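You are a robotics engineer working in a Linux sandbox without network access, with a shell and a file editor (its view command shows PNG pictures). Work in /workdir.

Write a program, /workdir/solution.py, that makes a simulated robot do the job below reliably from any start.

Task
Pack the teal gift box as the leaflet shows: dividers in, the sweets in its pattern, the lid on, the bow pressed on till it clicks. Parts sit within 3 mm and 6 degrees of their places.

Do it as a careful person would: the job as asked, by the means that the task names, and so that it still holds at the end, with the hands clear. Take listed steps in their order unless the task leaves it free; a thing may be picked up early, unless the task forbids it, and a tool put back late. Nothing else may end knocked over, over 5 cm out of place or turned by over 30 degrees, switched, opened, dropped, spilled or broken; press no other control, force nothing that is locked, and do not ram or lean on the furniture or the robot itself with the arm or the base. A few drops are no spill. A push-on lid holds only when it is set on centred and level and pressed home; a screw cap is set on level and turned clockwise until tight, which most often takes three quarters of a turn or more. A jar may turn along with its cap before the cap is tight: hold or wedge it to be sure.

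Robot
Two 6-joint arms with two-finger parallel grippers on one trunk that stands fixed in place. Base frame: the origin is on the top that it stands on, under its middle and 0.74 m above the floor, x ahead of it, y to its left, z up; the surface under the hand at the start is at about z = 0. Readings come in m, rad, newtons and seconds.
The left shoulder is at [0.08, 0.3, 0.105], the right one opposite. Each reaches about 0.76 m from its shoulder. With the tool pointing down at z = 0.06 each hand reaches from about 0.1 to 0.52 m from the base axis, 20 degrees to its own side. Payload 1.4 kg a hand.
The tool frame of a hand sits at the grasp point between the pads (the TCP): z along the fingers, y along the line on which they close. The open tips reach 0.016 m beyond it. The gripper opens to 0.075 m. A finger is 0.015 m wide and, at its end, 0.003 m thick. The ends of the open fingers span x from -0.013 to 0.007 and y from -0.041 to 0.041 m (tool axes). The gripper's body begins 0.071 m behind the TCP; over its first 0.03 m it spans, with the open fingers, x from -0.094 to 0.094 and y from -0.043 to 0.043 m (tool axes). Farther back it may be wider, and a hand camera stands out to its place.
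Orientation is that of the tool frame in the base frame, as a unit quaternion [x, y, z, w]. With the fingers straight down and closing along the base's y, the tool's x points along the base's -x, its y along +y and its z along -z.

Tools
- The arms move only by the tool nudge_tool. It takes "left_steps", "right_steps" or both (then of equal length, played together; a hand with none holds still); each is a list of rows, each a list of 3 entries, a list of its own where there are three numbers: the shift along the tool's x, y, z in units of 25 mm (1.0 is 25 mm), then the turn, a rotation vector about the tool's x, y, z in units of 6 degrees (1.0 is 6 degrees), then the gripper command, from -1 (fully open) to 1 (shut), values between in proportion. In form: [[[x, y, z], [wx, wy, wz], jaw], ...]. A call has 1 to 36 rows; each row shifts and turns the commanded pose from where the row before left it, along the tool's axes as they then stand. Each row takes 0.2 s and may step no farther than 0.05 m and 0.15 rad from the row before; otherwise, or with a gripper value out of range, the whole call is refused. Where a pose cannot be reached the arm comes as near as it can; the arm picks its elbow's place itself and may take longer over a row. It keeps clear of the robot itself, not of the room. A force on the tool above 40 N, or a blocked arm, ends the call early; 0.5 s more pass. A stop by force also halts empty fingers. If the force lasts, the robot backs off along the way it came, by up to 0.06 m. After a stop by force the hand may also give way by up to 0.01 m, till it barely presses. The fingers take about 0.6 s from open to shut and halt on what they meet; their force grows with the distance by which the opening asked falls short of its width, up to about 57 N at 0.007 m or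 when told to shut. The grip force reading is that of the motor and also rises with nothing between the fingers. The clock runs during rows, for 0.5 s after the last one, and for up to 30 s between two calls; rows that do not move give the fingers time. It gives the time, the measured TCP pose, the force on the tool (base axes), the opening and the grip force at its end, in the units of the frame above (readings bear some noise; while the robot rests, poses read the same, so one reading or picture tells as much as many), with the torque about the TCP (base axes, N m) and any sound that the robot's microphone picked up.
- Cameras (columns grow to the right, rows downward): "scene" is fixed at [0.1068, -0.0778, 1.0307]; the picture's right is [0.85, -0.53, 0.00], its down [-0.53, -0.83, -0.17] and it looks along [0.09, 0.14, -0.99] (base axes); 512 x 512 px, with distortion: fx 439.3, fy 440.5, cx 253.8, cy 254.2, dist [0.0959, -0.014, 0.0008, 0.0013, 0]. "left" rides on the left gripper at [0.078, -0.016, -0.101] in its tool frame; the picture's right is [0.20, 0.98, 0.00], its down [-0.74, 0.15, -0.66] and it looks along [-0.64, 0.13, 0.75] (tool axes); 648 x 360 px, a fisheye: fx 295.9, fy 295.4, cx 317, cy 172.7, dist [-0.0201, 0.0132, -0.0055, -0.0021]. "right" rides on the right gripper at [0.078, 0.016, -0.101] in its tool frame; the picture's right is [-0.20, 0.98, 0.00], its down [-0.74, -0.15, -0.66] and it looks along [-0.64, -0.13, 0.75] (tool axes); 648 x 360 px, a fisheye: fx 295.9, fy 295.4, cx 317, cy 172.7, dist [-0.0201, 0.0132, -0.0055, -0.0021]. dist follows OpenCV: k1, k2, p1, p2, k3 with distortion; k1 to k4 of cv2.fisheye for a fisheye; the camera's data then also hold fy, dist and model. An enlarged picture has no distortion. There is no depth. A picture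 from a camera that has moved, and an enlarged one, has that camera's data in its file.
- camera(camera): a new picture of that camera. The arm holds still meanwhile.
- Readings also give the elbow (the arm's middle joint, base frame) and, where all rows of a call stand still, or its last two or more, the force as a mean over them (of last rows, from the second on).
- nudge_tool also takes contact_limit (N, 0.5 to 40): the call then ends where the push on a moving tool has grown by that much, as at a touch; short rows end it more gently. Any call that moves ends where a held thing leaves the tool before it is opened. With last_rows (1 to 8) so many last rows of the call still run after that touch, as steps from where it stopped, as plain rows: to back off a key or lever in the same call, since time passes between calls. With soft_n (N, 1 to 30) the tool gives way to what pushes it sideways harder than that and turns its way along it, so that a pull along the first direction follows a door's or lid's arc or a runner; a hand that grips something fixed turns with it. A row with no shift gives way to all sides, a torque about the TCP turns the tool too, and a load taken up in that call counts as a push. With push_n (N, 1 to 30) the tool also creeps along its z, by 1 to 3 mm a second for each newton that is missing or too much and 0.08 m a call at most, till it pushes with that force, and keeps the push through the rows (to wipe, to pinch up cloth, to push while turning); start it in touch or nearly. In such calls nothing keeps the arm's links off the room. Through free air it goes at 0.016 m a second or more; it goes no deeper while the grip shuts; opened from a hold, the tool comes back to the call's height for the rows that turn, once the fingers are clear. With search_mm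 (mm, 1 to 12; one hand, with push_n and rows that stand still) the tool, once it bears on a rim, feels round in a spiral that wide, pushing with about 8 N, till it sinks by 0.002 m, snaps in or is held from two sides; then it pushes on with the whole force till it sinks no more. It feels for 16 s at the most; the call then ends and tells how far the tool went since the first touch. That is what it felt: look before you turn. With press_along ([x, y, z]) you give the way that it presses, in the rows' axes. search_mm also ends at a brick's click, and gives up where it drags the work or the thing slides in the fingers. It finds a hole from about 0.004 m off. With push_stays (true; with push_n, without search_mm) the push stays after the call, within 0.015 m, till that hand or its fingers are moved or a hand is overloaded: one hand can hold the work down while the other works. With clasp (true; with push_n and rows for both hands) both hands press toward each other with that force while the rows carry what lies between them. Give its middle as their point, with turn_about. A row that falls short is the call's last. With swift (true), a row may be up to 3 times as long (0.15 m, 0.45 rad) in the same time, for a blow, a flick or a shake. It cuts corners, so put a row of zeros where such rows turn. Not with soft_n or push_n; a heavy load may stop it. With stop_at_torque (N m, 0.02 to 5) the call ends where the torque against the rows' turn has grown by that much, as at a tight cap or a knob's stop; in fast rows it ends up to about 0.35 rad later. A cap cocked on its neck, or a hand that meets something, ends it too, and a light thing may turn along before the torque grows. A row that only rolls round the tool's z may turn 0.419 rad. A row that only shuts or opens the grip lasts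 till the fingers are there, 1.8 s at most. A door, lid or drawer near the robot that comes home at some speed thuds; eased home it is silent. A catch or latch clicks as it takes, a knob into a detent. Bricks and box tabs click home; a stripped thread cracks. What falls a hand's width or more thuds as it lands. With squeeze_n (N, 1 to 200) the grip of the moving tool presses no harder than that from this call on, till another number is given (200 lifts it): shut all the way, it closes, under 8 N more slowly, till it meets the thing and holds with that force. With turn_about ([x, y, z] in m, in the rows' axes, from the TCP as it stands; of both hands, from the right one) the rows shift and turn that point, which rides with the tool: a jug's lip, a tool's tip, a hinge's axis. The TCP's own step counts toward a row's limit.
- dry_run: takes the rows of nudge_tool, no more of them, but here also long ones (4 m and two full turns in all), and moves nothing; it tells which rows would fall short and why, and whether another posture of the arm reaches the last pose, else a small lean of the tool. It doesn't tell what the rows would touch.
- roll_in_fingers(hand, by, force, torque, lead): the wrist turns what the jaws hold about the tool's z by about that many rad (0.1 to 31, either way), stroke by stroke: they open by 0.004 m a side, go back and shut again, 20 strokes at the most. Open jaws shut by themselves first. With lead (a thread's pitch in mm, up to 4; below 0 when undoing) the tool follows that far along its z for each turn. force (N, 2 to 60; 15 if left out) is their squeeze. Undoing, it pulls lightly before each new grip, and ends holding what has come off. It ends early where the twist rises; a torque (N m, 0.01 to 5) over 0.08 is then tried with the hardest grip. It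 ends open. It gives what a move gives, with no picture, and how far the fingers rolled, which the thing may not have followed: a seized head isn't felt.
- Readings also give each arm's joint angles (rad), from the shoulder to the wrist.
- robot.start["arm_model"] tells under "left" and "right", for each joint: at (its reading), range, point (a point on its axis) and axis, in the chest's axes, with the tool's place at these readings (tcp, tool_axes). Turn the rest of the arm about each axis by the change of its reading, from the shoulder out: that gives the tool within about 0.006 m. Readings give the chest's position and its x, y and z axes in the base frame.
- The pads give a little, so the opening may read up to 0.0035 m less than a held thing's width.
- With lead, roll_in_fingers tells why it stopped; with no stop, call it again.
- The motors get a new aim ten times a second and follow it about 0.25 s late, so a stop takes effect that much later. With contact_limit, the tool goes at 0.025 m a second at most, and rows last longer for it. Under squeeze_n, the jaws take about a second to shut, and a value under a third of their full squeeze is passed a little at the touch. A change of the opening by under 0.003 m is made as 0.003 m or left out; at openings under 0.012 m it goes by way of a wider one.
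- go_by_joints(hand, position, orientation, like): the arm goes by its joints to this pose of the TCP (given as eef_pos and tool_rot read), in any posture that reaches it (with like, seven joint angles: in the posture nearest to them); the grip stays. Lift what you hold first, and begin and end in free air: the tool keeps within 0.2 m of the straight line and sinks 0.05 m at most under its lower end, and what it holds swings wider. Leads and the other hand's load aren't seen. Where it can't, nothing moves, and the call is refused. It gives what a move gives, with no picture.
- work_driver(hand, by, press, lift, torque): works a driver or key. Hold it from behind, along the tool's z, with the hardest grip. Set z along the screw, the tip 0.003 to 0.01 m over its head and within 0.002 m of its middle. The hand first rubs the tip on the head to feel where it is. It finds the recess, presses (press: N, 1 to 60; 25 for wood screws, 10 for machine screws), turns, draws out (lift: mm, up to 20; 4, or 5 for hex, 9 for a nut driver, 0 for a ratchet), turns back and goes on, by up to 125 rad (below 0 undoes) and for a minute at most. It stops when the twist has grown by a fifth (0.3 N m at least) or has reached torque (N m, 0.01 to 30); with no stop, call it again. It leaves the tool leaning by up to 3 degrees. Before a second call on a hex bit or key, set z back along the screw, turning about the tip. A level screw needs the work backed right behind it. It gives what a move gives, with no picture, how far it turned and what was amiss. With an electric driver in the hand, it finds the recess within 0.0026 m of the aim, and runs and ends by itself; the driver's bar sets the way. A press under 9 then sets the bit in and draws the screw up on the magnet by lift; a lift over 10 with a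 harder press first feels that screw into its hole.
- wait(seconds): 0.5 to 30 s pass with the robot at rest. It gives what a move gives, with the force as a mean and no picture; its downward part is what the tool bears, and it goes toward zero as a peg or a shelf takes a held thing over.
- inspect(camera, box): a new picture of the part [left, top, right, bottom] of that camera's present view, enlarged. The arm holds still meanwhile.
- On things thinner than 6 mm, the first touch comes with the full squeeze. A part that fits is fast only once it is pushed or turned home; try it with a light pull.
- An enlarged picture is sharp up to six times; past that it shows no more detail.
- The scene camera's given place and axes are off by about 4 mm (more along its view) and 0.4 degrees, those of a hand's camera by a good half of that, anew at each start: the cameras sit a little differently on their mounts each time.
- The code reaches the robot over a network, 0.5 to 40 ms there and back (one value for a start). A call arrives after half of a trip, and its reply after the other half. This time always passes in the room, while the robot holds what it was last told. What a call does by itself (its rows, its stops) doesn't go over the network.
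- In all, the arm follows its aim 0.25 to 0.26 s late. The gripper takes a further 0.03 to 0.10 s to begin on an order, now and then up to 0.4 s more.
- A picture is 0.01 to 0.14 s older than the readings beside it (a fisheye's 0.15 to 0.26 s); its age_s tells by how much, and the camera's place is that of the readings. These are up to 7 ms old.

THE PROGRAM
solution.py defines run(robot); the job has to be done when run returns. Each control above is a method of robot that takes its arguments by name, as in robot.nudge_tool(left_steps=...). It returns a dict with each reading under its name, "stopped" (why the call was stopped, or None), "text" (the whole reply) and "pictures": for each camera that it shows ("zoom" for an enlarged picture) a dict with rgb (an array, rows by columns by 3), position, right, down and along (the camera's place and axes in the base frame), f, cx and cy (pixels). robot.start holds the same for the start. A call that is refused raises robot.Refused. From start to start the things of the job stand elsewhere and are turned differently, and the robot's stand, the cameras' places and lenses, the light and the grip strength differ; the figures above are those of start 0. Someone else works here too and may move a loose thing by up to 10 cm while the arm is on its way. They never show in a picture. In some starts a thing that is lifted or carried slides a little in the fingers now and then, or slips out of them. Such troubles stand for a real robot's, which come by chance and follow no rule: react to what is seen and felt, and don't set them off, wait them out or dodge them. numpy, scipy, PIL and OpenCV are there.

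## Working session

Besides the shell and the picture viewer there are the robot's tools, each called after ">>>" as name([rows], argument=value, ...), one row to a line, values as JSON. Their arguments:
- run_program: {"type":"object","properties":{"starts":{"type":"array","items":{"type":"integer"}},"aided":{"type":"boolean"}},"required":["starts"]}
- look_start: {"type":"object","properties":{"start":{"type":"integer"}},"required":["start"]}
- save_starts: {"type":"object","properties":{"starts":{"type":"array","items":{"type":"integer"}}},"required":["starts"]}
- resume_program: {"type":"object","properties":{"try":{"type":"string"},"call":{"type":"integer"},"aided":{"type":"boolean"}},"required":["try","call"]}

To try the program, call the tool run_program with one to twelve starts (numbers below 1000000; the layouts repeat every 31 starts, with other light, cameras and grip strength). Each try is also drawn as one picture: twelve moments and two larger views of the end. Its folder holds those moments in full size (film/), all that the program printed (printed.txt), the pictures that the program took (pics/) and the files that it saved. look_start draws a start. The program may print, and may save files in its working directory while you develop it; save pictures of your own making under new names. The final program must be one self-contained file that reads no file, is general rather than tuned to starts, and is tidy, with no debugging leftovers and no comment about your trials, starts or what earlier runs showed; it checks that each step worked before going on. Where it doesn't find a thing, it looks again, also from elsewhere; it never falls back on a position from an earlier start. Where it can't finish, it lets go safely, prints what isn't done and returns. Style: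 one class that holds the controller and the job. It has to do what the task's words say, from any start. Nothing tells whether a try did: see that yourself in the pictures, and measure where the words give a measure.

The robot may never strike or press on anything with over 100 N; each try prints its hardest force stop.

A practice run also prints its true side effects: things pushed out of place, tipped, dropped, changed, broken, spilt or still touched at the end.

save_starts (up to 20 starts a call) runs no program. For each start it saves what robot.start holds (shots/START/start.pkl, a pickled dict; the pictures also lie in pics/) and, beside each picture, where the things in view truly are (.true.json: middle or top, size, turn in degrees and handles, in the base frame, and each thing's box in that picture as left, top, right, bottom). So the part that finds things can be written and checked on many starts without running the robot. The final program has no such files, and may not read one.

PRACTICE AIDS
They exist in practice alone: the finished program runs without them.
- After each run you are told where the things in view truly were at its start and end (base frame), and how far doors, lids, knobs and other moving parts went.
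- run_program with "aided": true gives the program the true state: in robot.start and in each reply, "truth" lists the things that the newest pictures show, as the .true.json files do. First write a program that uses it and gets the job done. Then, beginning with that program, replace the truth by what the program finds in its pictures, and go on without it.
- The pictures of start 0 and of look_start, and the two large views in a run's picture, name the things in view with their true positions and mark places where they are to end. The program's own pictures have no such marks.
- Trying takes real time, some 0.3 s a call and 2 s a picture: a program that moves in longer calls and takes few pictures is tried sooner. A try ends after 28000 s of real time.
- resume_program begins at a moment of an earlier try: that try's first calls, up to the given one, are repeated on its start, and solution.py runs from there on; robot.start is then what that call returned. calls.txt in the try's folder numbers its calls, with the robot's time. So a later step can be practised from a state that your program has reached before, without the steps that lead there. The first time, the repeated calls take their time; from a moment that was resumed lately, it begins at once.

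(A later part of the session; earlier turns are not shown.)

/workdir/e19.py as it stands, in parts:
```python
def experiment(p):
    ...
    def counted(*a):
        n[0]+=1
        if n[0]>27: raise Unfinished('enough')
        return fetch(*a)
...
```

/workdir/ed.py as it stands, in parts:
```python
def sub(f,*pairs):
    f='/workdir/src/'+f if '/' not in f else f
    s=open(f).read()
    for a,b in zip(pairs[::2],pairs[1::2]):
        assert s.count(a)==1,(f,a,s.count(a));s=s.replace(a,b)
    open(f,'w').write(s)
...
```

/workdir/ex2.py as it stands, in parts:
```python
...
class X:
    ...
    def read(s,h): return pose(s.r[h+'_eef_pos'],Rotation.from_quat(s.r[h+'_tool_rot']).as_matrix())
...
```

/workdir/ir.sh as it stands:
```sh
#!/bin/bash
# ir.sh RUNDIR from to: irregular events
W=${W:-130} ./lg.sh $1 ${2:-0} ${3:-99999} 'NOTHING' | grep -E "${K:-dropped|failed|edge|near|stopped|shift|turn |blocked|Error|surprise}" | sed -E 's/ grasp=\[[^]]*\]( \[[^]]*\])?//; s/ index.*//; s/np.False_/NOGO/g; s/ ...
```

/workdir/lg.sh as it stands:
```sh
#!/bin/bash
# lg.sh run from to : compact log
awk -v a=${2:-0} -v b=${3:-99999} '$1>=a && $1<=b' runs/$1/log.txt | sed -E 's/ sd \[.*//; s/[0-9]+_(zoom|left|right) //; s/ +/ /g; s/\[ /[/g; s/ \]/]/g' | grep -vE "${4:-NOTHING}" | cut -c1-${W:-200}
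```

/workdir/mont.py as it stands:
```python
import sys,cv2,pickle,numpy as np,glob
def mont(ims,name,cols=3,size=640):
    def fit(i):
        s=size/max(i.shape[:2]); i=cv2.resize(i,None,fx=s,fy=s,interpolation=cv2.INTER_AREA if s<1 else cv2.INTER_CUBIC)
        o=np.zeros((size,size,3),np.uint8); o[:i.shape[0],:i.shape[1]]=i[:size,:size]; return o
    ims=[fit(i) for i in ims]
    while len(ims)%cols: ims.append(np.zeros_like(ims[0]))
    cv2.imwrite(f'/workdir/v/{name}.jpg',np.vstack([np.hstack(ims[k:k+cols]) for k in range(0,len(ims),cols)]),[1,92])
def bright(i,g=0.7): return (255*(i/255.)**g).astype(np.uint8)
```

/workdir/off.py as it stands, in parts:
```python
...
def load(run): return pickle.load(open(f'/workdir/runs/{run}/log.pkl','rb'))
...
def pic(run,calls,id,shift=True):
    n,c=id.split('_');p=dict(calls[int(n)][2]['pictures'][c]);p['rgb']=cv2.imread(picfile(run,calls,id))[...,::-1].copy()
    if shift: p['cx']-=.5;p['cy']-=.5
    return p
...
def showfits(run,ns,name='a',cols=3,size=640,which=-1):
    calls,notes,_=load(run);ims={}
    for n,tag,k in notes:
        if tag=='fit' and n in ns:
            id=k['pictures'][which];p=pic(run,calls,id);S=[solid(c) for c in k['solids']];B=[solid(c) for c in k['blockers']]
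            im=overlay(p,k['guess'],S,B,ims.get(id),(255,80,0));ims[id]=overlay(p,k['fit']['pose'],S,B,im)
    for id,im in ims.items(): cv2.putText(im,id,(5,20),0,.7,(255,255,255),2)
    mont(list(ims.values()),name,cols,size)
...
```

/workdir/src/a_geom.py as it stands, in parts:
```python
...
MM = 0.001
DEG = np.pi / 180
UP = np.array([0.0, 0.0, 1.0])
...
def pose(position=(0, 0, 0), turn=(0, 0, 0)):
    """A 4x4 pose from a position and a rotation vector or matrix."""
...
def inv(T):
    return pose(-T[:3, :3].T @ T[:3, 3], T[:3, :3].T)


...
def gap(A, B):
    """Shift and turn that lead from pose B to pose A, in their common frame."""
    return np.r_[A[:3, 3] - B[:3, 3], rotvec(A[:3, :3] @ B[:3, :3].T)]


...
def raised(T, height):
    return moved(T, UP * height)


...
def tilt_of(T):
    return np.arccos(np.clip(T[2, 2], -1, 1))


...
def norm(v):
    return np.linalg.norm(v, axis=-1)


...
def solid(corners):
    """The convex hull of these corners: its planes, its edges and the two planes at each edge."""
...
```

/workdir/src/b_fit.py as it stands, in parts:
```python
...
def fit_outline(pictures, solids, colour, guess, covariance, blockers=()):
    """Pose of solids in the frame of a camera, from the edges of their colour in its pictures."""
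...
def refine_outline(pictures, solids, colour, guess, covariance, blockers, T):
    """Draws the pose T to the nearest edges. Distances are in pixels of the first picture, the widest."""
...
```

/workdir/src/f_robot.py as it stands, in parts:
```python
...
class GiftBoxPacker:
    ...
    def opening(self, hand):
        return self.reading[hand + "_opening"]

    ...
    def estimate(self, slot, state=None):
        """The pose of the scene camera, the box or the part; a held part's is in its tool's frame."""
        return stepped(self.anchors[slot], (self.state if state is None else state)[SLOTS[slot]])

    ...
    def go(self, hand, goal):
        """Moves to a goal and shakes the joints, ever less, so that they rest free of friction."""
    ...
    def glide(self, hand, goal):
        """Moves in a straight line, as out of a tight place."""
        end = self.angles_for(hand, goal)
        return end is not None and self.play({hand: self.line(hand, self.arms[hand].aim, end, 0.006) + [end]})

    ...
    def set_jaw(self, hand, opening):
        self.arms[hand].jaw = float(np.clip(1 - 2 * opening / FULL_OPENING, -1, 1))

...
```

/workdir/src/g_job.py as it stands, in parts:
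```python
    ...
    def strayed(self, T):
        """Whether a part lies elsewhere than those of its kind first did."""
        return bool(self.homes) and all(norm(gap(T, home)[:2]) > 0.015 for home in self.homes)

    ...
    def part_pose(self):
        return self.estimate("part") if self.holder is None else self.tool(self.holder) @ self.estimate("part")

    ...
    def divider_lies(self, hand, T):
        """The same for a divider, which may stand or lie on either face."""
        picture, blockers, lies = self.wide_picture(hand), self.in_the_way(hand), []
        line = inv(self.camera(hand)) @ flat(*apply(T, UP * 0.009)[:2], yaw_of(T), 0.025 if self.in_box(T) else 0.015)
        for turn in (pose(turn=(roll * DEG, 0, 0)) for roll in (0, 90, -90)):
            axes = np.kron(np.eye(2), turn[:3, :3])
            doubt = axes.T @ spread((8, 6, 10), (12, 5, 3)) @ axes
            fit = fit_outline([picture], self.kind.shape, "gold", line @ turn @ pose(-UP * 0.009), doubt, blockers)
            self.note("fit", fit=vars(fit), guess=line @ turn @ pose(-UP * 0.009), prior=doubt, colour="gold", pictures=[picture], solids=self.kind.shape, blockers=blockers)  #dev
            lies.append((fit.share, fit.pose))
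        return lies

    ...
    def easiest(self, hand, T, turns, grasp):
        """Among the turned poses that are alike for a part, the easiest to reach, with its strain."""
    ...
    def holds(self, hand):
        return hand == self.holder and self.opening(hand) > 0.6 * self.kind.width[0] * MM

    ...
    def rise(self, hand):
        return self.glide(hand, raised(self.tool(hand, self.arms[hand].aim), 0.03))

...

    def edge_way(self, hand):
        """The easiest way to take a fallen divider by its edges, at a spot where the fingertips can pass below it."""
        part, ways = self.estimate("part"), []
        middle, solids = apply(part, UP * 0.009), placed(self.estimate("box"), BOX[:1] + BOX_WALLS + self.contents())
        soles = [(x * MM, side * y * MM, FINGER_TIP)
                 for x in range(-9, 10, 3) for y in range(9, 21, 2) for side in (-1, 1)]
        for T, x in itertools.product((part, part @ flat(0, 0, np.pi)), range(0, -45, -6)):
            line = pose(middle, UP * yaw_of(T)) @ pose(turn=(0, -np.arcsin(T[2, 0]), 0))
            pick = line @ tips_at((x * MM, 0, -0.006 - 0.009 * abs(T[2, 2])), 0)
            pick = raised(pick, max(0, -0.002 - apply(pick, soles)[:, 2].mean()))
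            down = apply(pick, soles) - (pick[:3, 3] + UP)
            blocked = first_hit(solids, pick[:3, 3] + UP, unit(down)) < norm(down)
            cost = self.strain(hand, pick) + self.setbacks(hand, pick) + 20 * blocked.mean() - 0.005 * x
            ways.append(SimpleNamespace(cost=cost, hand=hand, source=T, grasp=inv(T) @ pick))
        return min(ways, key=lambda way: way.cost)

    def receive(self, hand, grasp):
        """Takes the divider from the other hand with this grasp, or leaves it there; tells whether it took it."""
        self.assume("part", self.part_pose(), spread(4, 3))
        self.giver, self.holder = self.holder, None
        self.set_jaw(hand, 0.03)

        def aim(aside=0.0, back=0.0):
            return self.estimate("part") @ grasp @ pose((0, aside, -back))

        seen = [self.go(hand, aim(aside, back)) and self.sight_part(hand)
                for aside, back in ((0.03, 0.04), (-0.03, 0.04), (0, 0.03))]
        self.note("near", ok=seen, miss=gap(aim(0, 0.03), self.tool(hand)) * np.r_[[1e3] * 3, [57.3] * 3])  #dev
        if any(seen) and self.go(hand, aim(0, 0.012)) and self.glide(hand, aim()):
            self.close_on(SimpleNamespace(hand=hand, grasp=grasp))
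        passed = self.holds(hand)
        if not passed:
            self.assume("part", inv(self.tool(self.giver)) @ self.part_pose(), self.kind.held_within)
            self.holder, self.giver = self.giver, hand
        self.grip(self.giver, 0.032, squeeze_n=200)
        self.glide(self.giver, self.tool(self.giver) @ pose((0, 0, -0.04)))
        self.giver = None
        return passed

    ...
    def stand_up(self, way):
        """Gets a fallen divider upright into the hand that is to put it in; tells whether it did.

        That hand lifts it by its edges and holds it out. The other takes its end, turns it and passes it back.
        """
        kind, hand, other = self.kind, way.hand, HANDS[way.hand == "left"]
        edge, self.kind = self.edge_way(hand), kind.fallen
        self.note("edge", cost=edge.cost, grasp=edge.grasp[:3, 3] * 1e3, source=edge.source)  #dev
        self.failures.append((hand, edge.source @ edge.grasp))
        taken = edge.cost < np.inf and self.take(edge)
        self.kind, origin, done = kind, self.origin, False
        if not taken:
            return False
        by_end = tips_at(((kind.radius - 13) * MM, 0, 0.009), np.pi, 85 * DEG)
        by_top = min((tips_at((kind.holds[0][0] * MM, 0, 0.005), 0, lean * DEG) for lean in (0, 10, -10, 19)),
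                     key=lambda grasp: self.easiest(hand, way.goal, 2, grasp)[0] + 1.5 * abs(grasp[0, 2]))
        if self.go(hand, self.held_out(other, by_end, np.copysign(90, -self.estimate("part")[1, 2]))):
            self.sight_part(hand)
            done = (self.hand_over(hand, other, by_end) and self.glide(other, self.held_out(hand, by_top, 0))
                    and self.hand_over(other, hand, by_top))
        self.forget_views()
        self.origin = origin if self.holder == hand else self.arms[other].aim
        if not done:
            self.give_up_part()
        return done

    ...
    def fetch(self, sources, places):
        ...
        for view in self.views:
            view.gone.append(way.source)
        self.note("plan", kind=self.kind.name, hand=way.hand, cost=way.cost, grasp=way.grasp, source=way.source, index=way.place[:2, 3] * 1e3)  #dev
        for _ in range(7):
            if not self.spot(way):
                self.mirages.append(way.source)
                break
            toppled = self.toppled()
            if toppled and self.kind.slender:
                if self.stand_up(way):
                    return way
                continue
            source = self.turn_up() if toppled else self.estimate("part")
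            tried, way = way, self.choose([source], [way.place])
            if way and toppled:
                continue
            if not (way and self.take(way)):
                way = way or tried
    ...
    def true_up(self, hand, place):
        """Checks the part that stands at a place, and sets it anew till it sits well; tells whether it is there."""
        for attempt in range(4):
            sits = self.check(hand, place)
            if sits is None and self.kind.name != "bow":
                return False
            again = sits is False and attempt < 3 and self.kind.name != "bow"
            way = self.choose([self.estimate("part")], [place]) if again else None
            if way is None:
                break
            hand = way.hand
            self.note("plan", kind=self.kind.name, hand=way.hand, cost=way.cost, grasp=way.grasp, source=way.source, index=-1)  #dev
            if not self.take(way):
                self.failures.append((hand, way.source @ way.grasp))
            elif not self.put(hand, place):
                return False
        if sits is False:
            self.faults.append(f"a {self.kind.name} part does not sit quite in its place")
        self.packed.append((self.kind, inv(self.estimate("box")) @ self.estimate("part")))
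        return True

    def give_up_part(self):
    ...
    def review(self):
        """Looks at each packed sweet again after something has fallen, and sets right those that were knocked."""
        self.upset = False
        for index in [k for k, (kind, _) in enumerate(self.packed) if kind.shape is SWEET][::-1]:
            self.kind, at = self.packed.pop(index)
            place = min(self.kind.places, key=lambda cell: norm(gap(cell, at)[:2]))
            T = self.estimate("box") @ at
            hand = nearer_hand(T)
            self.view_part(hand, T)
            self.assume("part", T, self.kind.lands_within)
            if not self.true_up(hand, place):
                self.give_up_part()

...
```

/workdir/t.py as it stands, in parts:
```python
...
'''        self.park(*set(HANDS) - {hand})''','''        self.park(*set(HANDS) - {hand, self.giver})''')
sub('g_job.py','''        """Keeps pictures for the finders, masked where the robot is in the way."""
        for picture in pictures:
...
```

```bash
cd /workdir; cat > t81.py <<'E'
exec(open('off.py').read())
for f in sorted(glob.glob('runs/03[5-9]*/log.pkl')):
    run=f.split('/')[1];calls,notes,_=load(run)
    for i,(n,tag,k) in enumerate(notes):
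        if tag=='lie' and notes[i-1][1]=='fit' and notes[i-1][2]['colour']=='gold':
            q=notes[i-3][2];P=[pic(run,calls,id) for id in q['pictures']];S=[solid(c) for c in q['solids']];B=[solid(c) for c in q['blockers']]
            turn=pose(UP*.009)@pose(turn=(np.pi,0,0))@pose(-UP*.009);axes=np.kron(np.eye(2),turn[:3,:3])
            fit=fit_outline(P,S,'gold',q['guess']@turn,axes.T@q['prior']@axes,B)
            r=refine_outline(P,S,'gold',q['fit']['pose']@turn,axes.T@q['prior']@axes,B,q['fit']['pose']@turn)
            tr=[t['tilt'] for c in calls[max(0,n-3):n+1] for t in c[2].get('truth',[]) if 'divider' in t['name'] and t['tilt']>3]
            print(run,n,'up %.2f flat %.2f inv %.2f %.2f'%(k['upright'],k['best'],fit.share,r.share),set(tr))
E
timeout 550 python t81.py 2>&1 | tail -70
```

```text
037_start41 362 up 0.44 flat 0.97 inv 0.61 0.58 {90}
037_start41 423 up 0.51 flat 0.95 inv 0.80 0.45 {90}
037_start41 426 up 0.49 flat 0.96 inv 0.74 0.47 {90}
037_start41 429 up 0.76 flat 0.97 inv 0.57 0.76 {90}
037_start41 489 up 0.39 flat 0.96 inv 0.59 0.41 {90}
037_start41 492 up 0.83 flat 0.95 inv 0.81 0.77 {90}
037_start41 495 up 0.46 flat 0.96 inv 0.46 0.33 {90}
037_start41 556 up 0.82 flat 0.96 inv 0.68 0.70 {90}
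037_start41 558 up 0.52 flat 0.96 inv 0.81 0.48 {90}
037_start41 561 up 0.44 flat 0.90 inv 0.45 0.46 {90}
037_start41 577 up 0.82 flat 0.96 inv 0.69 0.71 {90}
037_start41 579 up 0.53 flat 0.95 inv 0.81 0.47 {90}
037_start41 582 up 0.30 flat 0.91 inv 0.53 0.54 {90}
037_start41 644 up 0.00 flat 0.03 inv 0.02 0.03 {74}
037_start41 647 up 0.04 flat 0.05 inv 0.02 0.04 {74}
037_start41 650 up 0.03 flat 0.03 inv 0.02 0.02 {74}
037_start41 664 up 0.74 flat 0.97 inv 0.83 0.84 {74}
037_start41 666 up 0.78 flat 0.90 inv 0.76 0.80 {74}
037_start41 669 up 0.79 flat 0.94 inv 0.74 0.87 {74}
037_start41 730 up 0.00 flat 0.01 inv 0.00 0.01 {90}
037_start41 733 up 0.02 flat 0.02 inv 0.00 0.03 {90}
037_start41 736 up 0.00 flat 0.01 inv 0.03 0.03 {90}
037_start53 498 up 0.41 flat 0.46 inv 0.47 0.46 {87}
037_start53 500 up 0.03 flat 0.04 inv 0.02 0.02 {87}
037_start53 503 up 0.04 flat 0.05 inv 0.02 0.04 {87}
037_start53 509 up 0.74 flat 0.36 inv 0.80 0.80 {87}
037_start53 592 up 0.43 flat 0.81 inv 0.70 0.68 {95, 87}
037_start53 594 up 0.44 flat 0.78 inv 0.45 0.49 {95, 87}
037_start53 597 up 0.56 flat 0.79 inv 0.50 0.55 {95, 87}
037_start53 613 up 0.45 flat 0.79 inv 0.68 0.66 {88, 94}
037_start53 615 up 0.57 flat 0.79 inv 0.63 0.71 {88, 94}
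037_start53 618 up 0.45 flat 0.78 inv 0.47 0.48 {88, 94}
039_start211 103 up 1.00 flat 0.82 inv 0.87 0.87 set()
039_start41 161 up 0.87 flat 0.97 inv 0.79 0.80 {103}
039_start41 163 up 0.72 flat 0.95 inv 0.71 0.77 {103}
039_start41 166 up 0.84 flat 1.00 inv 0.76 0.73 {103}
039_start46 193 up 0.90 flat 0.41 inv 0.97 0.98 {180}
039_start46 286 up 0.90 flat 0.40 inv 0.97 0.93 {180}
039_start46 400 up 0.89 flat 0.95 inv 0.98 0.98 {180}
039_start46 403 up 0.79 flat 0.42 inv 0.87 0.89 {180}
039_start46 495 up 0.90 flat 0.42 inv 0.99 0.99 {180}
039_start46 590 up 0.89 flat 0.43 inv 0.99 0.99 {180}
039_start46 687 up 0.91 flat 0.41 inv 0.98 0.98 set()
039_start46 785 up 0.89 flat 0.92 inv 0.99 0.99 {180}
039_start46 787 up 0.85 flat 0.43 inv 0.91 0.91 {180}
039_start46 876 up 0.89 flat 0.93 inv 0.99 0.99 {180}
039_start46 879 up 0.88 flat 0.44 inv 0.95 0.96 {180}
039_start46 971 up 0.90 flat 0.93 inv 0.99 0.99 {180}
039_start46 973 up 0.87 flat 0.43 inv 0.97 0.97 {180}
039_start46 1071 up 0.91 flat 0.95 inv 0.98 0.99 {180}
039_start46 1073 up 0.84 flat 0.43 inv 0.97 0.97 {180}
039_start46 1163 up 0.90 flat 0.92 inv 0.97 0.97 set()
039_start46 1165 up 0.87 flat 0.81 inv 0.97 0.97 set()
039_start46 1168 up 0.89 flat 0.78 inv 0.99 0.99 set()
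039_start46 1266 up 0.90 flat 0.92 inv 0.99 0.98 {180}
039_start46 1269 up 0.84 flat 0.45 inv 0.97 0.97 {180}
039_start46 1362 up 0.90 flat 0.42 inv 0.97 0.98 {180}
039_start46 1449 up 0.90 flat 0.95 inv 0.98 0.98 set()
039_start46 1452 up 0.87 flat 0.43 inv 0.97 0.96 set()
039_start46 1554 up 0.89 flat 0.93 inv 0.98 0.98 {180}
039_start46 1557 up 0.87 flat 0.44 inv 0.95 0.95 {180}
039_start46 1647 up 0.89 flat 0.93 inv 0.99 0.99 set()
039_start46 1650 up 0.86 flat 0.89 inv 0.99 0.99 set()
039_start46 1653 up 0.89 flat 0.84 inv 0.98 0.98 set()
039_start62 132 up 0.86 flat 0.98 inv 0.69 0.72 {93}
039_start62 134 up 0.67 flat 0.97 inv 0.60 0.66 {93}
039_start62 137 up 0.89 flat 0.95 inv 0.67 0.80 {93}
039_start62 265 up 0.75 flat 0.92 inv 0.76 0.73 {89}
039_start62 267 up 0.77 flat 0.88 inv 0.79 0.76 {89}
039_start62 270 up 0.69 flat 0.84 inv 0.72 0.74 {89}
```

```bash
cd /workdir; cp -r src src_039; cat ed.py; grep -nA8 "^def pose\|^def tips_at\|^def tilt_of\|^def moved\|^def raised" src/a_geom.py src/c_kin.py | cut -d- -f3- | cut -c1-130 | head -70
```

```text
def sub(f,*pairs):
    f='/workdir/src/'+f if '/' not in f else f
    s=open(f).read()
    for a,b in zip(pairs[::2],pairs[1::2]):
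        assert s.count(a)==1,(f,a,s.count(a));s=s.replace(a,b)
    open(f,'w').write(s)
def between(f,a,b,new):
    f='/workdir/src/'+f;s=open(f).read();i=s.index(a);j=s.index(b,i+1) if b else len(s);open(f,'w').write(s[:i]+new+s[j:])
src/a_geom.py:18:def pose(position=(0, 0, 0), turn=(0, 0, 0)):
    """A 4x4 pose from a position and a rotation vector or matrix."""
    T = np.eye(4)
    turn = np.array(turn, float)
    T[:3, :3] = turn if turn.ndim == 2 else cv2.Rodrigues(turn)[0]
    T[:3, 3] = position
    return T



src/a_geom.py:44:def moved(T, step):
    """The pose T shifted and turned about its own origin, along the outer frame's axes."""
    step = np.r_[step, np.zeros(6 - len(step))]
    return pose(T[:3, 3] + step[:3], pose(turn=step[3:])[:3, :3] @ T[:3, :3])


src/a_geom.py:50:def raised(T, height):
    return moved(T, UP * height)


def flat(x, y, yaw=0.0, z=0.0):
    return pose((x, y, z), UP * yaw)


def yaw_of(T):

src/a_geom.py:62:def tilt_of(T):
    return np.arccos(np.clip(T[2, 2], -1, 1))


def heading_of(T):
    """The yaw toward which the z axis of a pose leans."""
    return np.arctan2(T[1, 2], T[0, 2])



src/c_kin.py:58:def tips_at(position, yaw, lean=0.0):
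    """Like pointing_down, but with the fingertips at this position."""
    return pointing_down(position, yaw, lean) @ pose((0, 0, -FINGER_TIP))


def pointing_down(position, yaw, lean=0.0):
    """A tool that points down with its camera looking toward yaw, leant so the tips point that way."""
    return pose(position, UP * yaw) @ pose(turn=(0, np.pi - lean, 0))
```

```bash
cd /workdir; cat > p.py <<'E'
from ed import *
sub('g_job.py',
'''        """The same for a divider, which may stand or lie on either face."""''',
'''        """The same for a divider, which may stand, lie on either face or, after a fall, stand on its head."""''',
'''for roll in (0, 90, -90)):''','''for roll in [0, 90, -90] + [180] * self.strayed(T)):''',
'''    def edge_way(self, hand):''',
'''    def tip_over(self, way):
        """Lays a divider that stands on its head flat, by a finger's stroke that leads away from the box."""
        hand, T = way.hand, self.estimate("part") @ pose(UP * 0.022, (np.pi, 0, 0))
        goal = self.easiest(hand, T, 2, way.grasp)[1] @ way.grasp
        stroke = np.copysign(0.03, gap(goal, self.estimate("box"))[:3] @ goal[:3, 1])
        self.note("tip", goal=goal, stroke=stroke)  #dev
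        self.set_jaw(hand, 0.03)
        if self.go(hand, raised(goal, 0.02)) and self.glide(hand, goal):
            self.glide(hand, goal @ pose((0, stroke, 0)))
        self.rise(hand)

    def edge_way(self, hand):''',
'''            if toppled and self.kind.slender:
''','''            if self.kind.slender and tilt_of(self.part_pose()) > 160 * DEG:
                self.tip_over(way)
                break
            if toppled and self.kind.slender:
''',
'''        """Looks at each packed sweet again after something has fallen, and sets right those that were knocked."""
        self.upset = False
''','''        """Looks at each packed sweet again before the lid goes on, and sets right any that has been nudged."""
        self.upset = False
''',
'''        self.packed.append((self.kind, inv(self.estimate("box")) @ self.estimate("part")))
        return True
''','''        self.packed.append((self.kind, inv(self.estimate("box")) @ self.estimate("part")))
        return True
''')
E
python p.py; grep -n "upset" src/*.py | cut -c1-170; ./lg.sh 039_start62 160 190 'flavour' | cut -c1-170
```

```text
src/f_robot.py:55:        self.box_home, self.homes, self.vacant, self.mirages, self.lost, self.upset = None, [], [], [], [], False
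src/g_job.py:783:        self.lost, self.upset = [flat(*T[:2, 3], yaw_of(T))], True
src/g_job.py:787:        self.upset = False
src/g_job.py:828:        self.upset = True
src/g_job.py:863:            if kind.name == "lid" and self.upset and not any(map(self.perched, self.loose_parts(1))):
161 t366 fit gold share 0.74 n 32 d [0.5 -0.2 0.4] [0.1 0. 0.1]
161 t366 near ok=[True, True, True] miss=[0.1 -0.1 -0.1 -0.1 -0.1 0.]
164 t372 grip opening=1.8 F=56.8 held=[0.1 0. -0.1] [-0. -0.1 -0.]
166 t375 roll roll=30 room=0.798
169 t383 fit gold share 1.00 n 131 d [-6. -2.5 4.1] [0.1 0.7 1.3]
171 t387 fit gold share 0.94 n 90 d [-0.2 -0.2 0.7] [-0.2 1. -0.2]
173 t391 fit gold share 0.67 n 98 d [0.4 0.1 -0.7] [0.5 -0.1 -0.2]
173 t391 near ok=[True, True, True] miss=[0.1 -1.8 0.2 -0.3 -0.4 -0.2]
176 t401 grip opening=21.6 F=56.9 held=[-0.6 0. -0.2] [0. -0.4 0.]
184 t429 fit teal share 0.92 n 345 d [0.8 1.2 0.1] [0.1 -0.2 -0.1]
186 t432 failed 
186 t432 search name=short looks=0 found=[]
```

```bash
cd /workdir; ./lg.sh 039_start62 136 161 'flavour' | cut -c1-170; cat > t82.py <<'E'
exec(open('off.py').read())
run='039_start62';calls,notes,_=load(run)
for n in range(163,187):
    name,k,d=calls[n]
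    print(n,name,[h[0] for h in ('left','right') if h+'_steps' in k],d.get('left_opening'),d.get('right_opening'),d.get('left_force'),d.get('right_force'),d.get('stopped'),[(t['centre'],t['tilt']) for t in d.get('truth',[]) if 'divider' in t['name'] and t['centre'][2]>.03])
showfits(run,[169,171,173,184],'a',2,500)
E
python t82.py
```

```text
137 t304 fit gold share 0.89 n 160 d [6.5 4.5 -2.4] [42.8 -4.3 1.6]
137 t304 fit gold share 0.95 n 170 d [6.2 -7.6 3.3] [7.8 0.3 4.5]
137 t304 fit gold share 0.85 n 152 d [6.4 10.4 -3.3] [7.3 -0.1 -4.3]
137 t304 lie upright=0.889 best=0.95
138 t304 fit gold share 0.94 n 168 d [0.9 1.3 -0.1] [2.7 0.4 0.9]
140 t312 fit gold share 0.98 n 167 d [-0.6 -0.5 0.1] [-2.2 -0.2 -0.4]
140 t312 edge cost=0.135 grasp=[0. 8.8 8.1] source=[290.6 265.4 6.5] [85.6 54.2 54.2]
142 t320 fit gold share 0.98 n 198 d [-0.5 -0.3 0.8] [-0.3 -0.2 -0.9]
142 t320 settle miss=[1.4 0.5 1.2 -0.7 0.1 -0.1] error=2.136
144 t323 fit gold share 0.96 n 203 d [-0.2 0.1 -0.1] [-0.2 0.1 -0.]
144 t323 settle miss=[-0.2 -1.3 0.2 -0.3 -0.2 -0.2] error=1.517
145 t325 creep miss=[-0.4 0.9 -0.8]
146 t326 creep miss=[-0.6 0.2 -1.1]
147 t327 creep miss=[-0.6 0.2 -1.]
149 t329 down miss=[-0.7 -0.3 -1.3] part=[291.1 264.8 6.2] [85. 54.5 53.5] F=[1.2, -0.3, -0.5]
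150 t330 grip opening=17.6 F=9.5 held=[0.6 0. 1.4] [0. 0.1 0.]
151 t332 roll roll=90.0 room=0.28
154 t344 fit gold share 0.94 n 123 d [0.9 -0.7 0.] [-0.8 0.3 0.4]
157 t359 fit gold share 0.75 n 36 d [5.3 2.3 -2.8] [-2.7 -2.1 1.]
159 t363 fit gold share 0.90 n 37 d [2.1 -0.3 -2.5] [-1.1 0.3 -0.4]
161 t366 fit gold share 0.74 n 32 d [0.5 -0.2 0.4] [0.1 0. 0.1]
161 t366 near ok=[True, True, True] miss=[0.1 -0.1 -0.1 -0.1 -0.1 0.]
163 nudge_tool ['r'] 0.0176 0.0298 [-1.6, 0.0, -0.5] [-0.4, 0.3, -0.4] None [([0.281, 0.12, 0.112], 87)]
164 nudge_tool ['r'] 0.0176 0.0018 [-0.8, 0.3, -2.5] [-0.4, -0.9, -0.3] None [([0.282, 0.12, 0.112], 87)]
165 nudge_tool ['l'] 0.0316 0.0018 [-1.0, -0.2, -0.7] [-0.3, -0.5, 0.4] None [([0.282, 0.12, 0.111], 87)]
166 nudge_tool ['l'] 0.0316 0.0018 [-3.4, 0.8, -2.1] [-0.5, -0.7, 0.6] None [([0.282, 0.12, 0.111], 87)]
167 nudge_tool ['r'] 0.0316 0.0018 [-1.9, 0.1, -2.6] [0.0, 0.2, -0.7] None [([0.279, 0.126, 0.109], 38)]
168 nudge_tool ['l'] 0.0316 0.0018 [-1.6, 1.0, -3.0] [-0.3, 0.3, 0.1] None [([0.279, 0.126, 0.109], 38)]
169 inspect [] None None None None None [([0.279, 0.126, 0.109], 38)]
170 nudge_tool ['l'] 0.0316 0.0018 [1.5, -1.6, 0.1] [-0.1, 0.2, -0.4] None [([0.279, 0.126, 0.109], 38)]
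171 inspect [] None None None None None [([0.279, 0.126, 0.109], 38)]
172 nudge_tool ['l'] 0.0316 0.0018 [0.3, 0.8, 0.1] [0.4, 0.1, 0.2] None [([0.279, 0.126, 0.109], 38)]
173 inspect [] None None None None None [([0.279, 0.126, 0.109], 38)]
174 nudge_tool ['l'] 0.0316 0.0018 [-1.1, 1.0, -1.1] [-0.6, 1.2, 0.3] None [([0.279, 0.126, 0.109], 38)]
175 nudge_tool ['l'] 0.0316 0.0018 [-0.4, -1.0, 0.4] [-0.5, 0.3, 0.3] None [([0.279, 0.126, 0.109], 38)]
176 nudge_tool ['l'] 0.0216 0.0016 [1.2, -1.4, 1.6] [0.6, -0.4, -0.5] None [([0.28, 0.127, 0.109], 38)]
177 nudge_tool ['r'] 0.0232 0.0036 [0.9, -1.4, 0.2] [0.0, 0.1, 0.8] None [([0.3, 0.083, 0.064], 87)]
178 nudge_tool ['r'] 0.0 0.0316 [0.5, -2.6, -0.4] [1.8, 1.4, 2.3] None []
179 nudge_tool ['r'] 0.0 0.0316 [0.2, -1.0, 0.7] [2.5, 0.3, 1.2] None []
180 nudge_tool ['r'] 0.0 0.0316 [0.0, -0.5, -0.2] [0.1, -0.5, 1.6] None []
181 nudge_tool ['l'] 0.0 0.0316 [1.7, -3.9, 0.4] [-0.1, -0.1, 1.1] None []
182 nudge_tool ['l'] 0.0 0.0316 [0.7, 1.5, -0.9] [1.6, -0.2, 1.1] None []
183 inspect [] None None None None None []
184 camera [] None None None None None []
185 nudge_tool ['l'] 0.016 0.0316 [0.5, -0.6, 1.0] [-0.2, -1.5, 0.4] None []
186 nudge_tool ['l'] 0.016 0.0316 [1.0, -1.0, -0.6] [0.8, -0.1, 0.6] None []
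```

View /workdir/v/a.jpg

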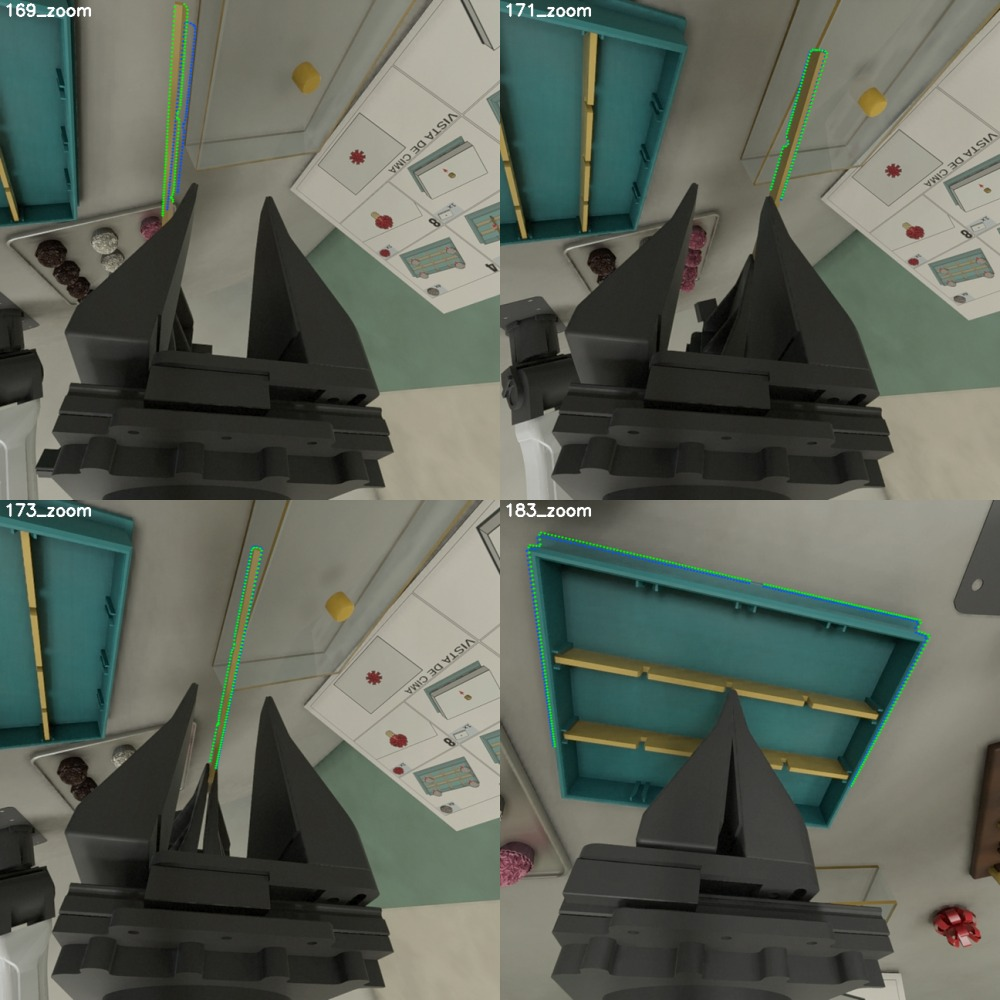

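```bash
cd /workdir; cat t78.py; grep -A12 "^def solid" src/a_geom.py; python - <<'E'
exec(open('off.py').read())
calls,notes,_=load('039_start62')
d=calls[176][2]
T=lambda h:pose(d[h+'_eef_pos'],Rotation.from_quat(d[h+'_tool_rot']).as_matrix())
print(np.degrees(np.arccos((inv(T('left'))@T('right'))[2,2])),(inv(T('left'))@T('right'))[:3,3]*1e3)
for run in ['039_start38','039_start41','039_start62']:
    calls,notes,_=load(run)
    for n,tag,k in notes:
        if tag=='grip' and any(t=='near' and 0<n-m<5 for m,t,_ in notes):
            d=calls[n][2];R=inv(T('left'))@T('right');print(run,n,k['opening'],np.degrees(np.arccos(R[2,2])).round(),norm(R[:3,3])*1e3)
E
```

```text
exec(open('off.py').read())
np.set_printoptions(precision=2)
from scipy.spatial import cKDTree
def boxpts(x0,x1,y,z0,z1): return np.array(list(itertools.product(np.linspace(x0,x1,9),np.linspace(-y,y,7),np.linspace(z0,z1,5))))*MM
PTS=np.r_[boxpts(-94,94,43,-101,-71),boxpts(-60,14,70,-70,-42),boxpts(-85,0,40,-200,-100),boxpts(-45,6,30,-42,-20),boxpts(50,97,35,-130,-87)]
for hand,other,side in (('left','right',1),):
  for half in (68,92):
   for roll in (-110,-90,-60,60,90):
    p=packer(0);c=p.arms[other].chain;arm=p.arms[other]
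    line = flat(0.28, 0.12 * side, -100 * side * DEG, 0.1) @ pose(turn=(0, -25 * DEG, 0))
    END=tips_at(((half-13)*MM,0,.009),np.pi,85*DEG)
    arm.aim=p.angles_for(other,p.folded(other,*ASIDE[other][0]));arm.aside=True
    H=line@pose(turn=(roll*DEG,0,0))@pose((0,0,-.009));H2=line@pose(turn=(20*DEG,0,0))@pose((0,0,-.009))
    A1=line@pose(turn=((roll-np.sign(roll)*90)*DEG*(abs(roll)<100),0,0))@tips_at((0,0,-.006),0);A2=H2@tips_at((-.009 if half==68 else -.035,0,.005),0)
    div=np.array([(x*MM,0,z*MM) for x in np.linspace(-half,half,20) for z in (0,18)]);out=[]
    for goal,aside,A,D in ((H@END@pose((0,.03,-.04)),0,A1,H),(H@END@pose((0,-.03,-.04)),0,A1,H),(H@END,0,A1,None),(H2@END,0,None,None),(H2@END@pose((0,0,-.04)),0,A2,None),(p.folded(other,*ASIDE[other][0]),1,A2,H2)):
        path=np.array([arm.aim]+(p.route(other,goal,bool(aside)) if A is not None else p.line(other,arm.aim,p.angles_for(other,goal),.006)));arm.aim=path[-1]
        Ts=[forward(c,q)[0] for q in path];tips=np.r_[PTS,corners_of(finger_shapes(.03))]
        d=min(cKDTree(apply(A1@pose((0,0,-.04)) if A is None else A,PTS)).query(apply(T,PTS))[0].min() for T in Ts)*1e3
        dd=-1 if D is None else min(cKDTree(apply(D,div)).query(apply(T,tips))[0].min() for T in Ts)*1e3
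        low=min(apply(T,tips)[:,2].min() for T in Ts)*1e3
        if A is None: low=min(low,min(apply(T@inv(END),div)[:,2].min() for T in Ts)*1e3)
        out.append('%d:%.0f/%.0f/z%.0f'%(len(path),d,dd,low))
    print(half,roll,*out)
def solid(corners):
    """The convex hull of these corners: its planes, its edges and the two planes at each edge."""
    corners = np.array(corners, float)
    hull = ConvexHull(corners)
    edges, sides = [], []
    for face, neighbours in enumerate(hull.neighbors):
        for k, other in enumerate(neighbours):
            if other > face and hull.equations[face, :3] @ hull.equations[other, :3] < 0.99999:
                edges.append(corners[np.delete(hull.simplices[face], k)])
                sides.append(hull.equations[[face, other]])
    planes = hull.equations[np.unique(hull.equations.round(6), axis=0, return_index=True)[1]]
    return {"corners": corners[hull.vertices], "planes": planes,
            "edges": np.array(edges), "sides": np.array(sides)}
79.4261794364417 [-77.9  -3.8 -25. ]
039_start41 192 2.0 90.0 76.34225566486751
039_start41 203 2.0 86.0 84.10344820517172
039_start62 164 1.8 96.0 77.23923873265454
039_start62 176 21.6 79.0 81.88021739101572
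039_start62 295 1.8 95.0 77.40975390737269
039_start62 307 1.8 90.0 82.88479957145337
```

```bash
cd /workdir; cat > p.py <<'E'
from ed import *
sub('g_job.py',
'for lean in (0, 10, -10, 19)),\n                     key','for lean in (0, 10, 19)),\n                     key',
'        passed = self.holds(hand)\n','        passed = self.holds(hand) and self.opening(hand) < self.kind.width[1] * MM\n')
sub('f_robot.py','None, [], [], [], [], False','None, [], [], [], [], True')
E
python p.py; grep -n "upset" src/*.py | wc -l; sed -i 's/self\.upset/self.review_due/g' src/*.py; grep -n "review_due" src/*.py | cut -c1-200
```

```text
5
src/f_robot.py:55:        self.box_home, self.homes, self.vacant, self.mirages, self.lost, self.review_due = None, [], [], [], [], True
src/g_job.py:783:        self.lost, self.review_due = [flat(*T[:2, 3], yaw_of(T))], True
src/g_job.py:787:        self.review_due = False
src/g_job.py:828:        self.review_due = True
src/g_job.py:863:            if kind.name == "lid" and self.review_due and not any(map(self.perched, self.loose_parts(1))):
```

```bash
cd /workdir; cat > p.py <<'E'
from ed import *
sub('f_robot.py','''        self.box_home, self.homes, self.vacant, self.mirages, self.lost, self.review_due = None, [], [], [], [], True
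        self.share, self.random = 0.0, np.random.default_rng(0)
''','''        self.box_home, self.homes, self.vacant, self.mirages, self.lost = None, [], [], [], []
        self.review_due, self.share, self.random = True, 0.0, np.random.default_rng(0)
''')
E
python p.py; sed "s/if n\[0\]>27: raise/if n[0]>12 or p.kind.name=='chocolate': raise/" e19.py > e20.py; python build.py final; awk 'length>120' solution.py; python build.py e20.py
```

```text
2108 lines
2226 lines
```

>>> run_program(starts=[46,62], aided=true)

```text
start 46: the program ran to its end; ended at 559 s after 273 calls; force stops 0; side effects: none; picture: runs/040_start46/film.png
truly, at the start (base frame, m): teal gift box middle [0.252, 0.186, 0.013], turned 88.0 degrees; long divider middle [0.143, 0.427, 0.017], turned -77.0 degrees; long divider middle [0.177, 0.434, 0.017], turned -77.0 degrees; short divider middle [0.211, 0.442, 0.017], turned -77.0 degrees; short divider middle [0.246, 0.45, 0.017], turned -77.0 degrees; short divider middle [0.28, 0.457, 0.017], turned -77.0 degrees; chocolate sweet middle [0.168, 0.02, 0.019], turned -89.0 degrees; chocolate sweet middle [0.168, -0.04, 0.019], turned -52.0 degrees; chocolate sweet middle [0.169, -0.1, 0.019], turned -15.0 degrees; chocolate sweet middle [0.17, -0.16, 0.019], turned 22.0 degrees; coconut sweet middle [0.228, 0.02, 0.019], turned -52.0 degrees; coconut sweet middle [0.228, -0.04, 0.019], turned -15.0 degrees; coconut sweet middle [0.229, -0.1, 0.019], turned 22.0 degrees; coconut sweet middle [0.23, -0.16, 0.019], turned 59.0 degrees; pink sweet middle [0.288, 0.021, 0.019], turned -15.0 degrees; pink sweet middle [0.288, -0.039, 0.019], turned 22.0 degrees
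truly, at the end (base frame, m): teal gift box middle [0.252, 0.188, 0.013], turned 88.0 degrees; long divider middle [0.228, 0.189, 0.014], turned 88.0 degrees; long divider middle [0.275, 0.187, 0.014], turned 88.0 degrees; short divider middle [0.253, 0.235, 0.014], turned 178.0 degrees; short divider middle [0.252, 0.188, 0.014], turned 178.0 degrees; short divider middle [0.25, 0.141, 0.014], turned 178.0 degrees; chocolate sweet middle [0.168, 0.02, 0.019], turned -89.0 degrees; chocolate sweet middle [0.168, -0.04, 0.019], turned -52.0 degrees; chocolate sweet middle [0.169, -0.1, 0.019], turned -15.0 degrees; chocolate sweet middle [0.17, -0.16, 0.019], turned 22.0 degrees; coconut sweet middle [0.228, 0.02, 0.019], turned -52.0 degrees; coconut sweet middle [0.228, -0.04, 0.019], turned -15.0 degrees; coconut sweet middle [0.229, -0.1, 0.019], turned 22.0 degrees; coconut sweet middle [0.23, -0.16, 0.019], turned 59.0 degrees; pink sweet middle [0.288, 0.021, 0.019], turned -15.0 degrees; pink sweet middle [0.288, -0.039, 0.019], turned 22.0 degrees
Not done: enough; chocolate not packed; coconut not packed; pink not packed; lid not packed; bow not packed
real 852 s cpu 40

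start 62: the program ran to its end; ended at 593 s after 269 calls; force stops 0; side effects: none; picture: runs/040_start62/film.png
truly, at the start (base frame, m): teal gift box middle [0.16, 0.069, 0.013], turned 81.0 degrees; long divider middle [0.168, 0.349, 0.017], turned -69.0 degrees; long divider middle [0.201, 0.362, 0.017], turned -69.0 degrees; short divider middle [0.234, 0.375, 0.017], turned -69.0 degrees; short divider middle [0.266, 0.387, 0.017], turned -69.0 degrees; short divider middle [0.299, 0.4, 0.017], turned -69.0 degrees; chocolate sweet middle [0.179, -0.108, 0.019], turned -86.0 degrees; chocolate sweet middle [0.183, -0.168, 0.019], turned -49.0 degrees; chocolate sweet middle [0.187, -0.228, 0.019], turned -12.0 degrees; chocolate sweet middle [0.192, -0.288, 0.019], turned 25.0 degrees; coconut sweet middle [0.239, -0.104, 0.019], turned -49.0 degrees; coconut sweet middle [0.243, -0.164, 0.019], turned -12.0 degrees; coconut sweet middle [0.247, -0.223, 0.019], turned 25.0 degrees; coconut sweet middle [0.252, -0.283, 0.019], turned 62.0 degrees; pink sweet middle [0.299, -0.099, 0.019], turned -12.0 degrees; pink sweet middle [0.303, -0.159, 0.019], turned 25.0 degrees
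truly, at the end (base frame, m): teal gift box middle [0.16, 0.069, 0.013], turned 81.0 degrees; long divider middle [0.183, 0.066, 0.014], turned 81.0 degrees; long divider middle [0.136, 0.073, 0.014], turned 81.0 degrees; short divider middle [0.159, 0.069, 0.014], turned 171.0 degrees; short divider middle [0.152, 0.023, 0.014], turned -9.0 degrees; short divider middle [0.167, 0.116, 0.014], turned 171.0 degrees; chocolate sweet middle [0.179, -0.108, 0.019], turned -86.0 degrees; chocolate sweet middle [0.183, -0.168, 0.019], turned -49.0 degrees; chocolate sweet middle [0.187, -0.228, 0.019], turned -12.0 degrees; chocolate sweet middle [0.192, -0.288, 0.019], turned 25.0 degrees; coconut sweet middle [0.239, -0.104, 0.019], turned -49.0 degrees; coconut sweet middle [0.243, -0.164, 0.019], turned -12.0 degrees; coconut sweet middle [0.247, -0.223, 0.019], turned 25.0 degrees; coconut sweet middle [0.252, -0.283, 0.019], turned 62.0 degrees; pink sweet middle [0.299, -0.099, 0.019], turned -12.0 degrees; pink sweet middle [0.303, -0.159, 0.019], turned 25.0 degrees
Not done: enough; chocolate not packed; coconut not packed; pink not packed; lid not packed; bow not packed
real 872 s cpu 47
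```

```bash
cd /workdir; K='dropped|failed|edge|near|stopped|tip|lie|grip ' ./ir.sh 040_start46 170 300; K='dropped|failed|edge|near|stopped|tip|lie' ./ir.sh 040_start62; ls shots/3 shots/3/pics; python - <<'E'
import json
t=json.load(open('/workdir/shots/3/pics/000_scene.true.json'));print(type(t));print([x['name'] for x in (t if isinstance(t,list) else t.get('things',[]))])
E
```

```text
182 grip opening=2.0 F=54.2 held=[2.6 0. 0.3] [0. 0.1 0.]
186 dropped at=[263.1 291. 94.8] inbox=[108.8 -1.4 94.9] t=[(([254., 336., 2.]), 90)]
188 failed 
200 lie upright=0.842 best=0.959
203 lie upright=0.884 best=0.94
206 lie upright=0.694 best=0.964
209 edge cost=0.039 source=[267.2 325.2 0.9] [-83.2 -23.1 26.]
217 grip opening=17.5 F=8.4 held=[1.2 0. 2.3] [-0. 0.4 0.]
228 near ok=[True, True, True]
231 grip opening=2.0 F=54.5 held=[1.8 0. 0.8] [0. 0.2 -0.]
240 near ok=[True, True, True]
243 grip opening=2.0 F=54.2 held=[0.6 0. 0.1] [0. 0.2 0.]
117 dropped at=[304.3 275.8 96.1] inbox=[228.8 -112.2 96.] t=[(([298., 281., 10.]), 86), (([299., 400., 17.]), 4)]
119 failed 
162 lie upright=0.833 best=0.91
164 lie upright=0.503 best=0.924
167 lie upright=0.838 best=0.93
170 edge cost=0.148 source=[289.3 281.2 9.2] [80.4 58.8 66.6]
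186 near ok=[True, True, True]
198 near ok=[True, True, True]
shots/3:
pics
start.pkl

shots/3/pics:
000_left.json
000_left.png
000_left.true.json
000_right.json
000_right.png
000_right.true.json
000_scene.json
000_scene.png
000_scene.true.json
<class 'dict'>
['teal gift box', 'long divider', 'long divider', 'short divider', 'short divider', 'short divider', 'chocolate sweet', 'chocolate sweet', 'chocolate sweet', 'chocolate sweet', 'coconut sweet', 'coconut sweet', 'coconut sweet', 'coconut sweet', 'pink sweet', 'pink sweet']
```

```bash
cd /workdir; ls runs | grep -E "^03[5-9]" | tr '\n' ' '; python - <<'E'
from mont import *
import cv2
ims=[cv2.imread(f'/workdir/shots/{i}/pics/000_scene.png') for i in range(12)]
mont(ims,'a',4,480)
E
```

```text
035_start182 035_start201 035_start203 035_start204 035_start206 035_start208 035_start209 035_start211 035_start213 035_start215 036_start201 036_start33 036_start38 037_start201 037_start38 037_start41 037_start53 038_start41 039_start203 039_start211 039_start38 039_start41 039_start46 039_start62 
```

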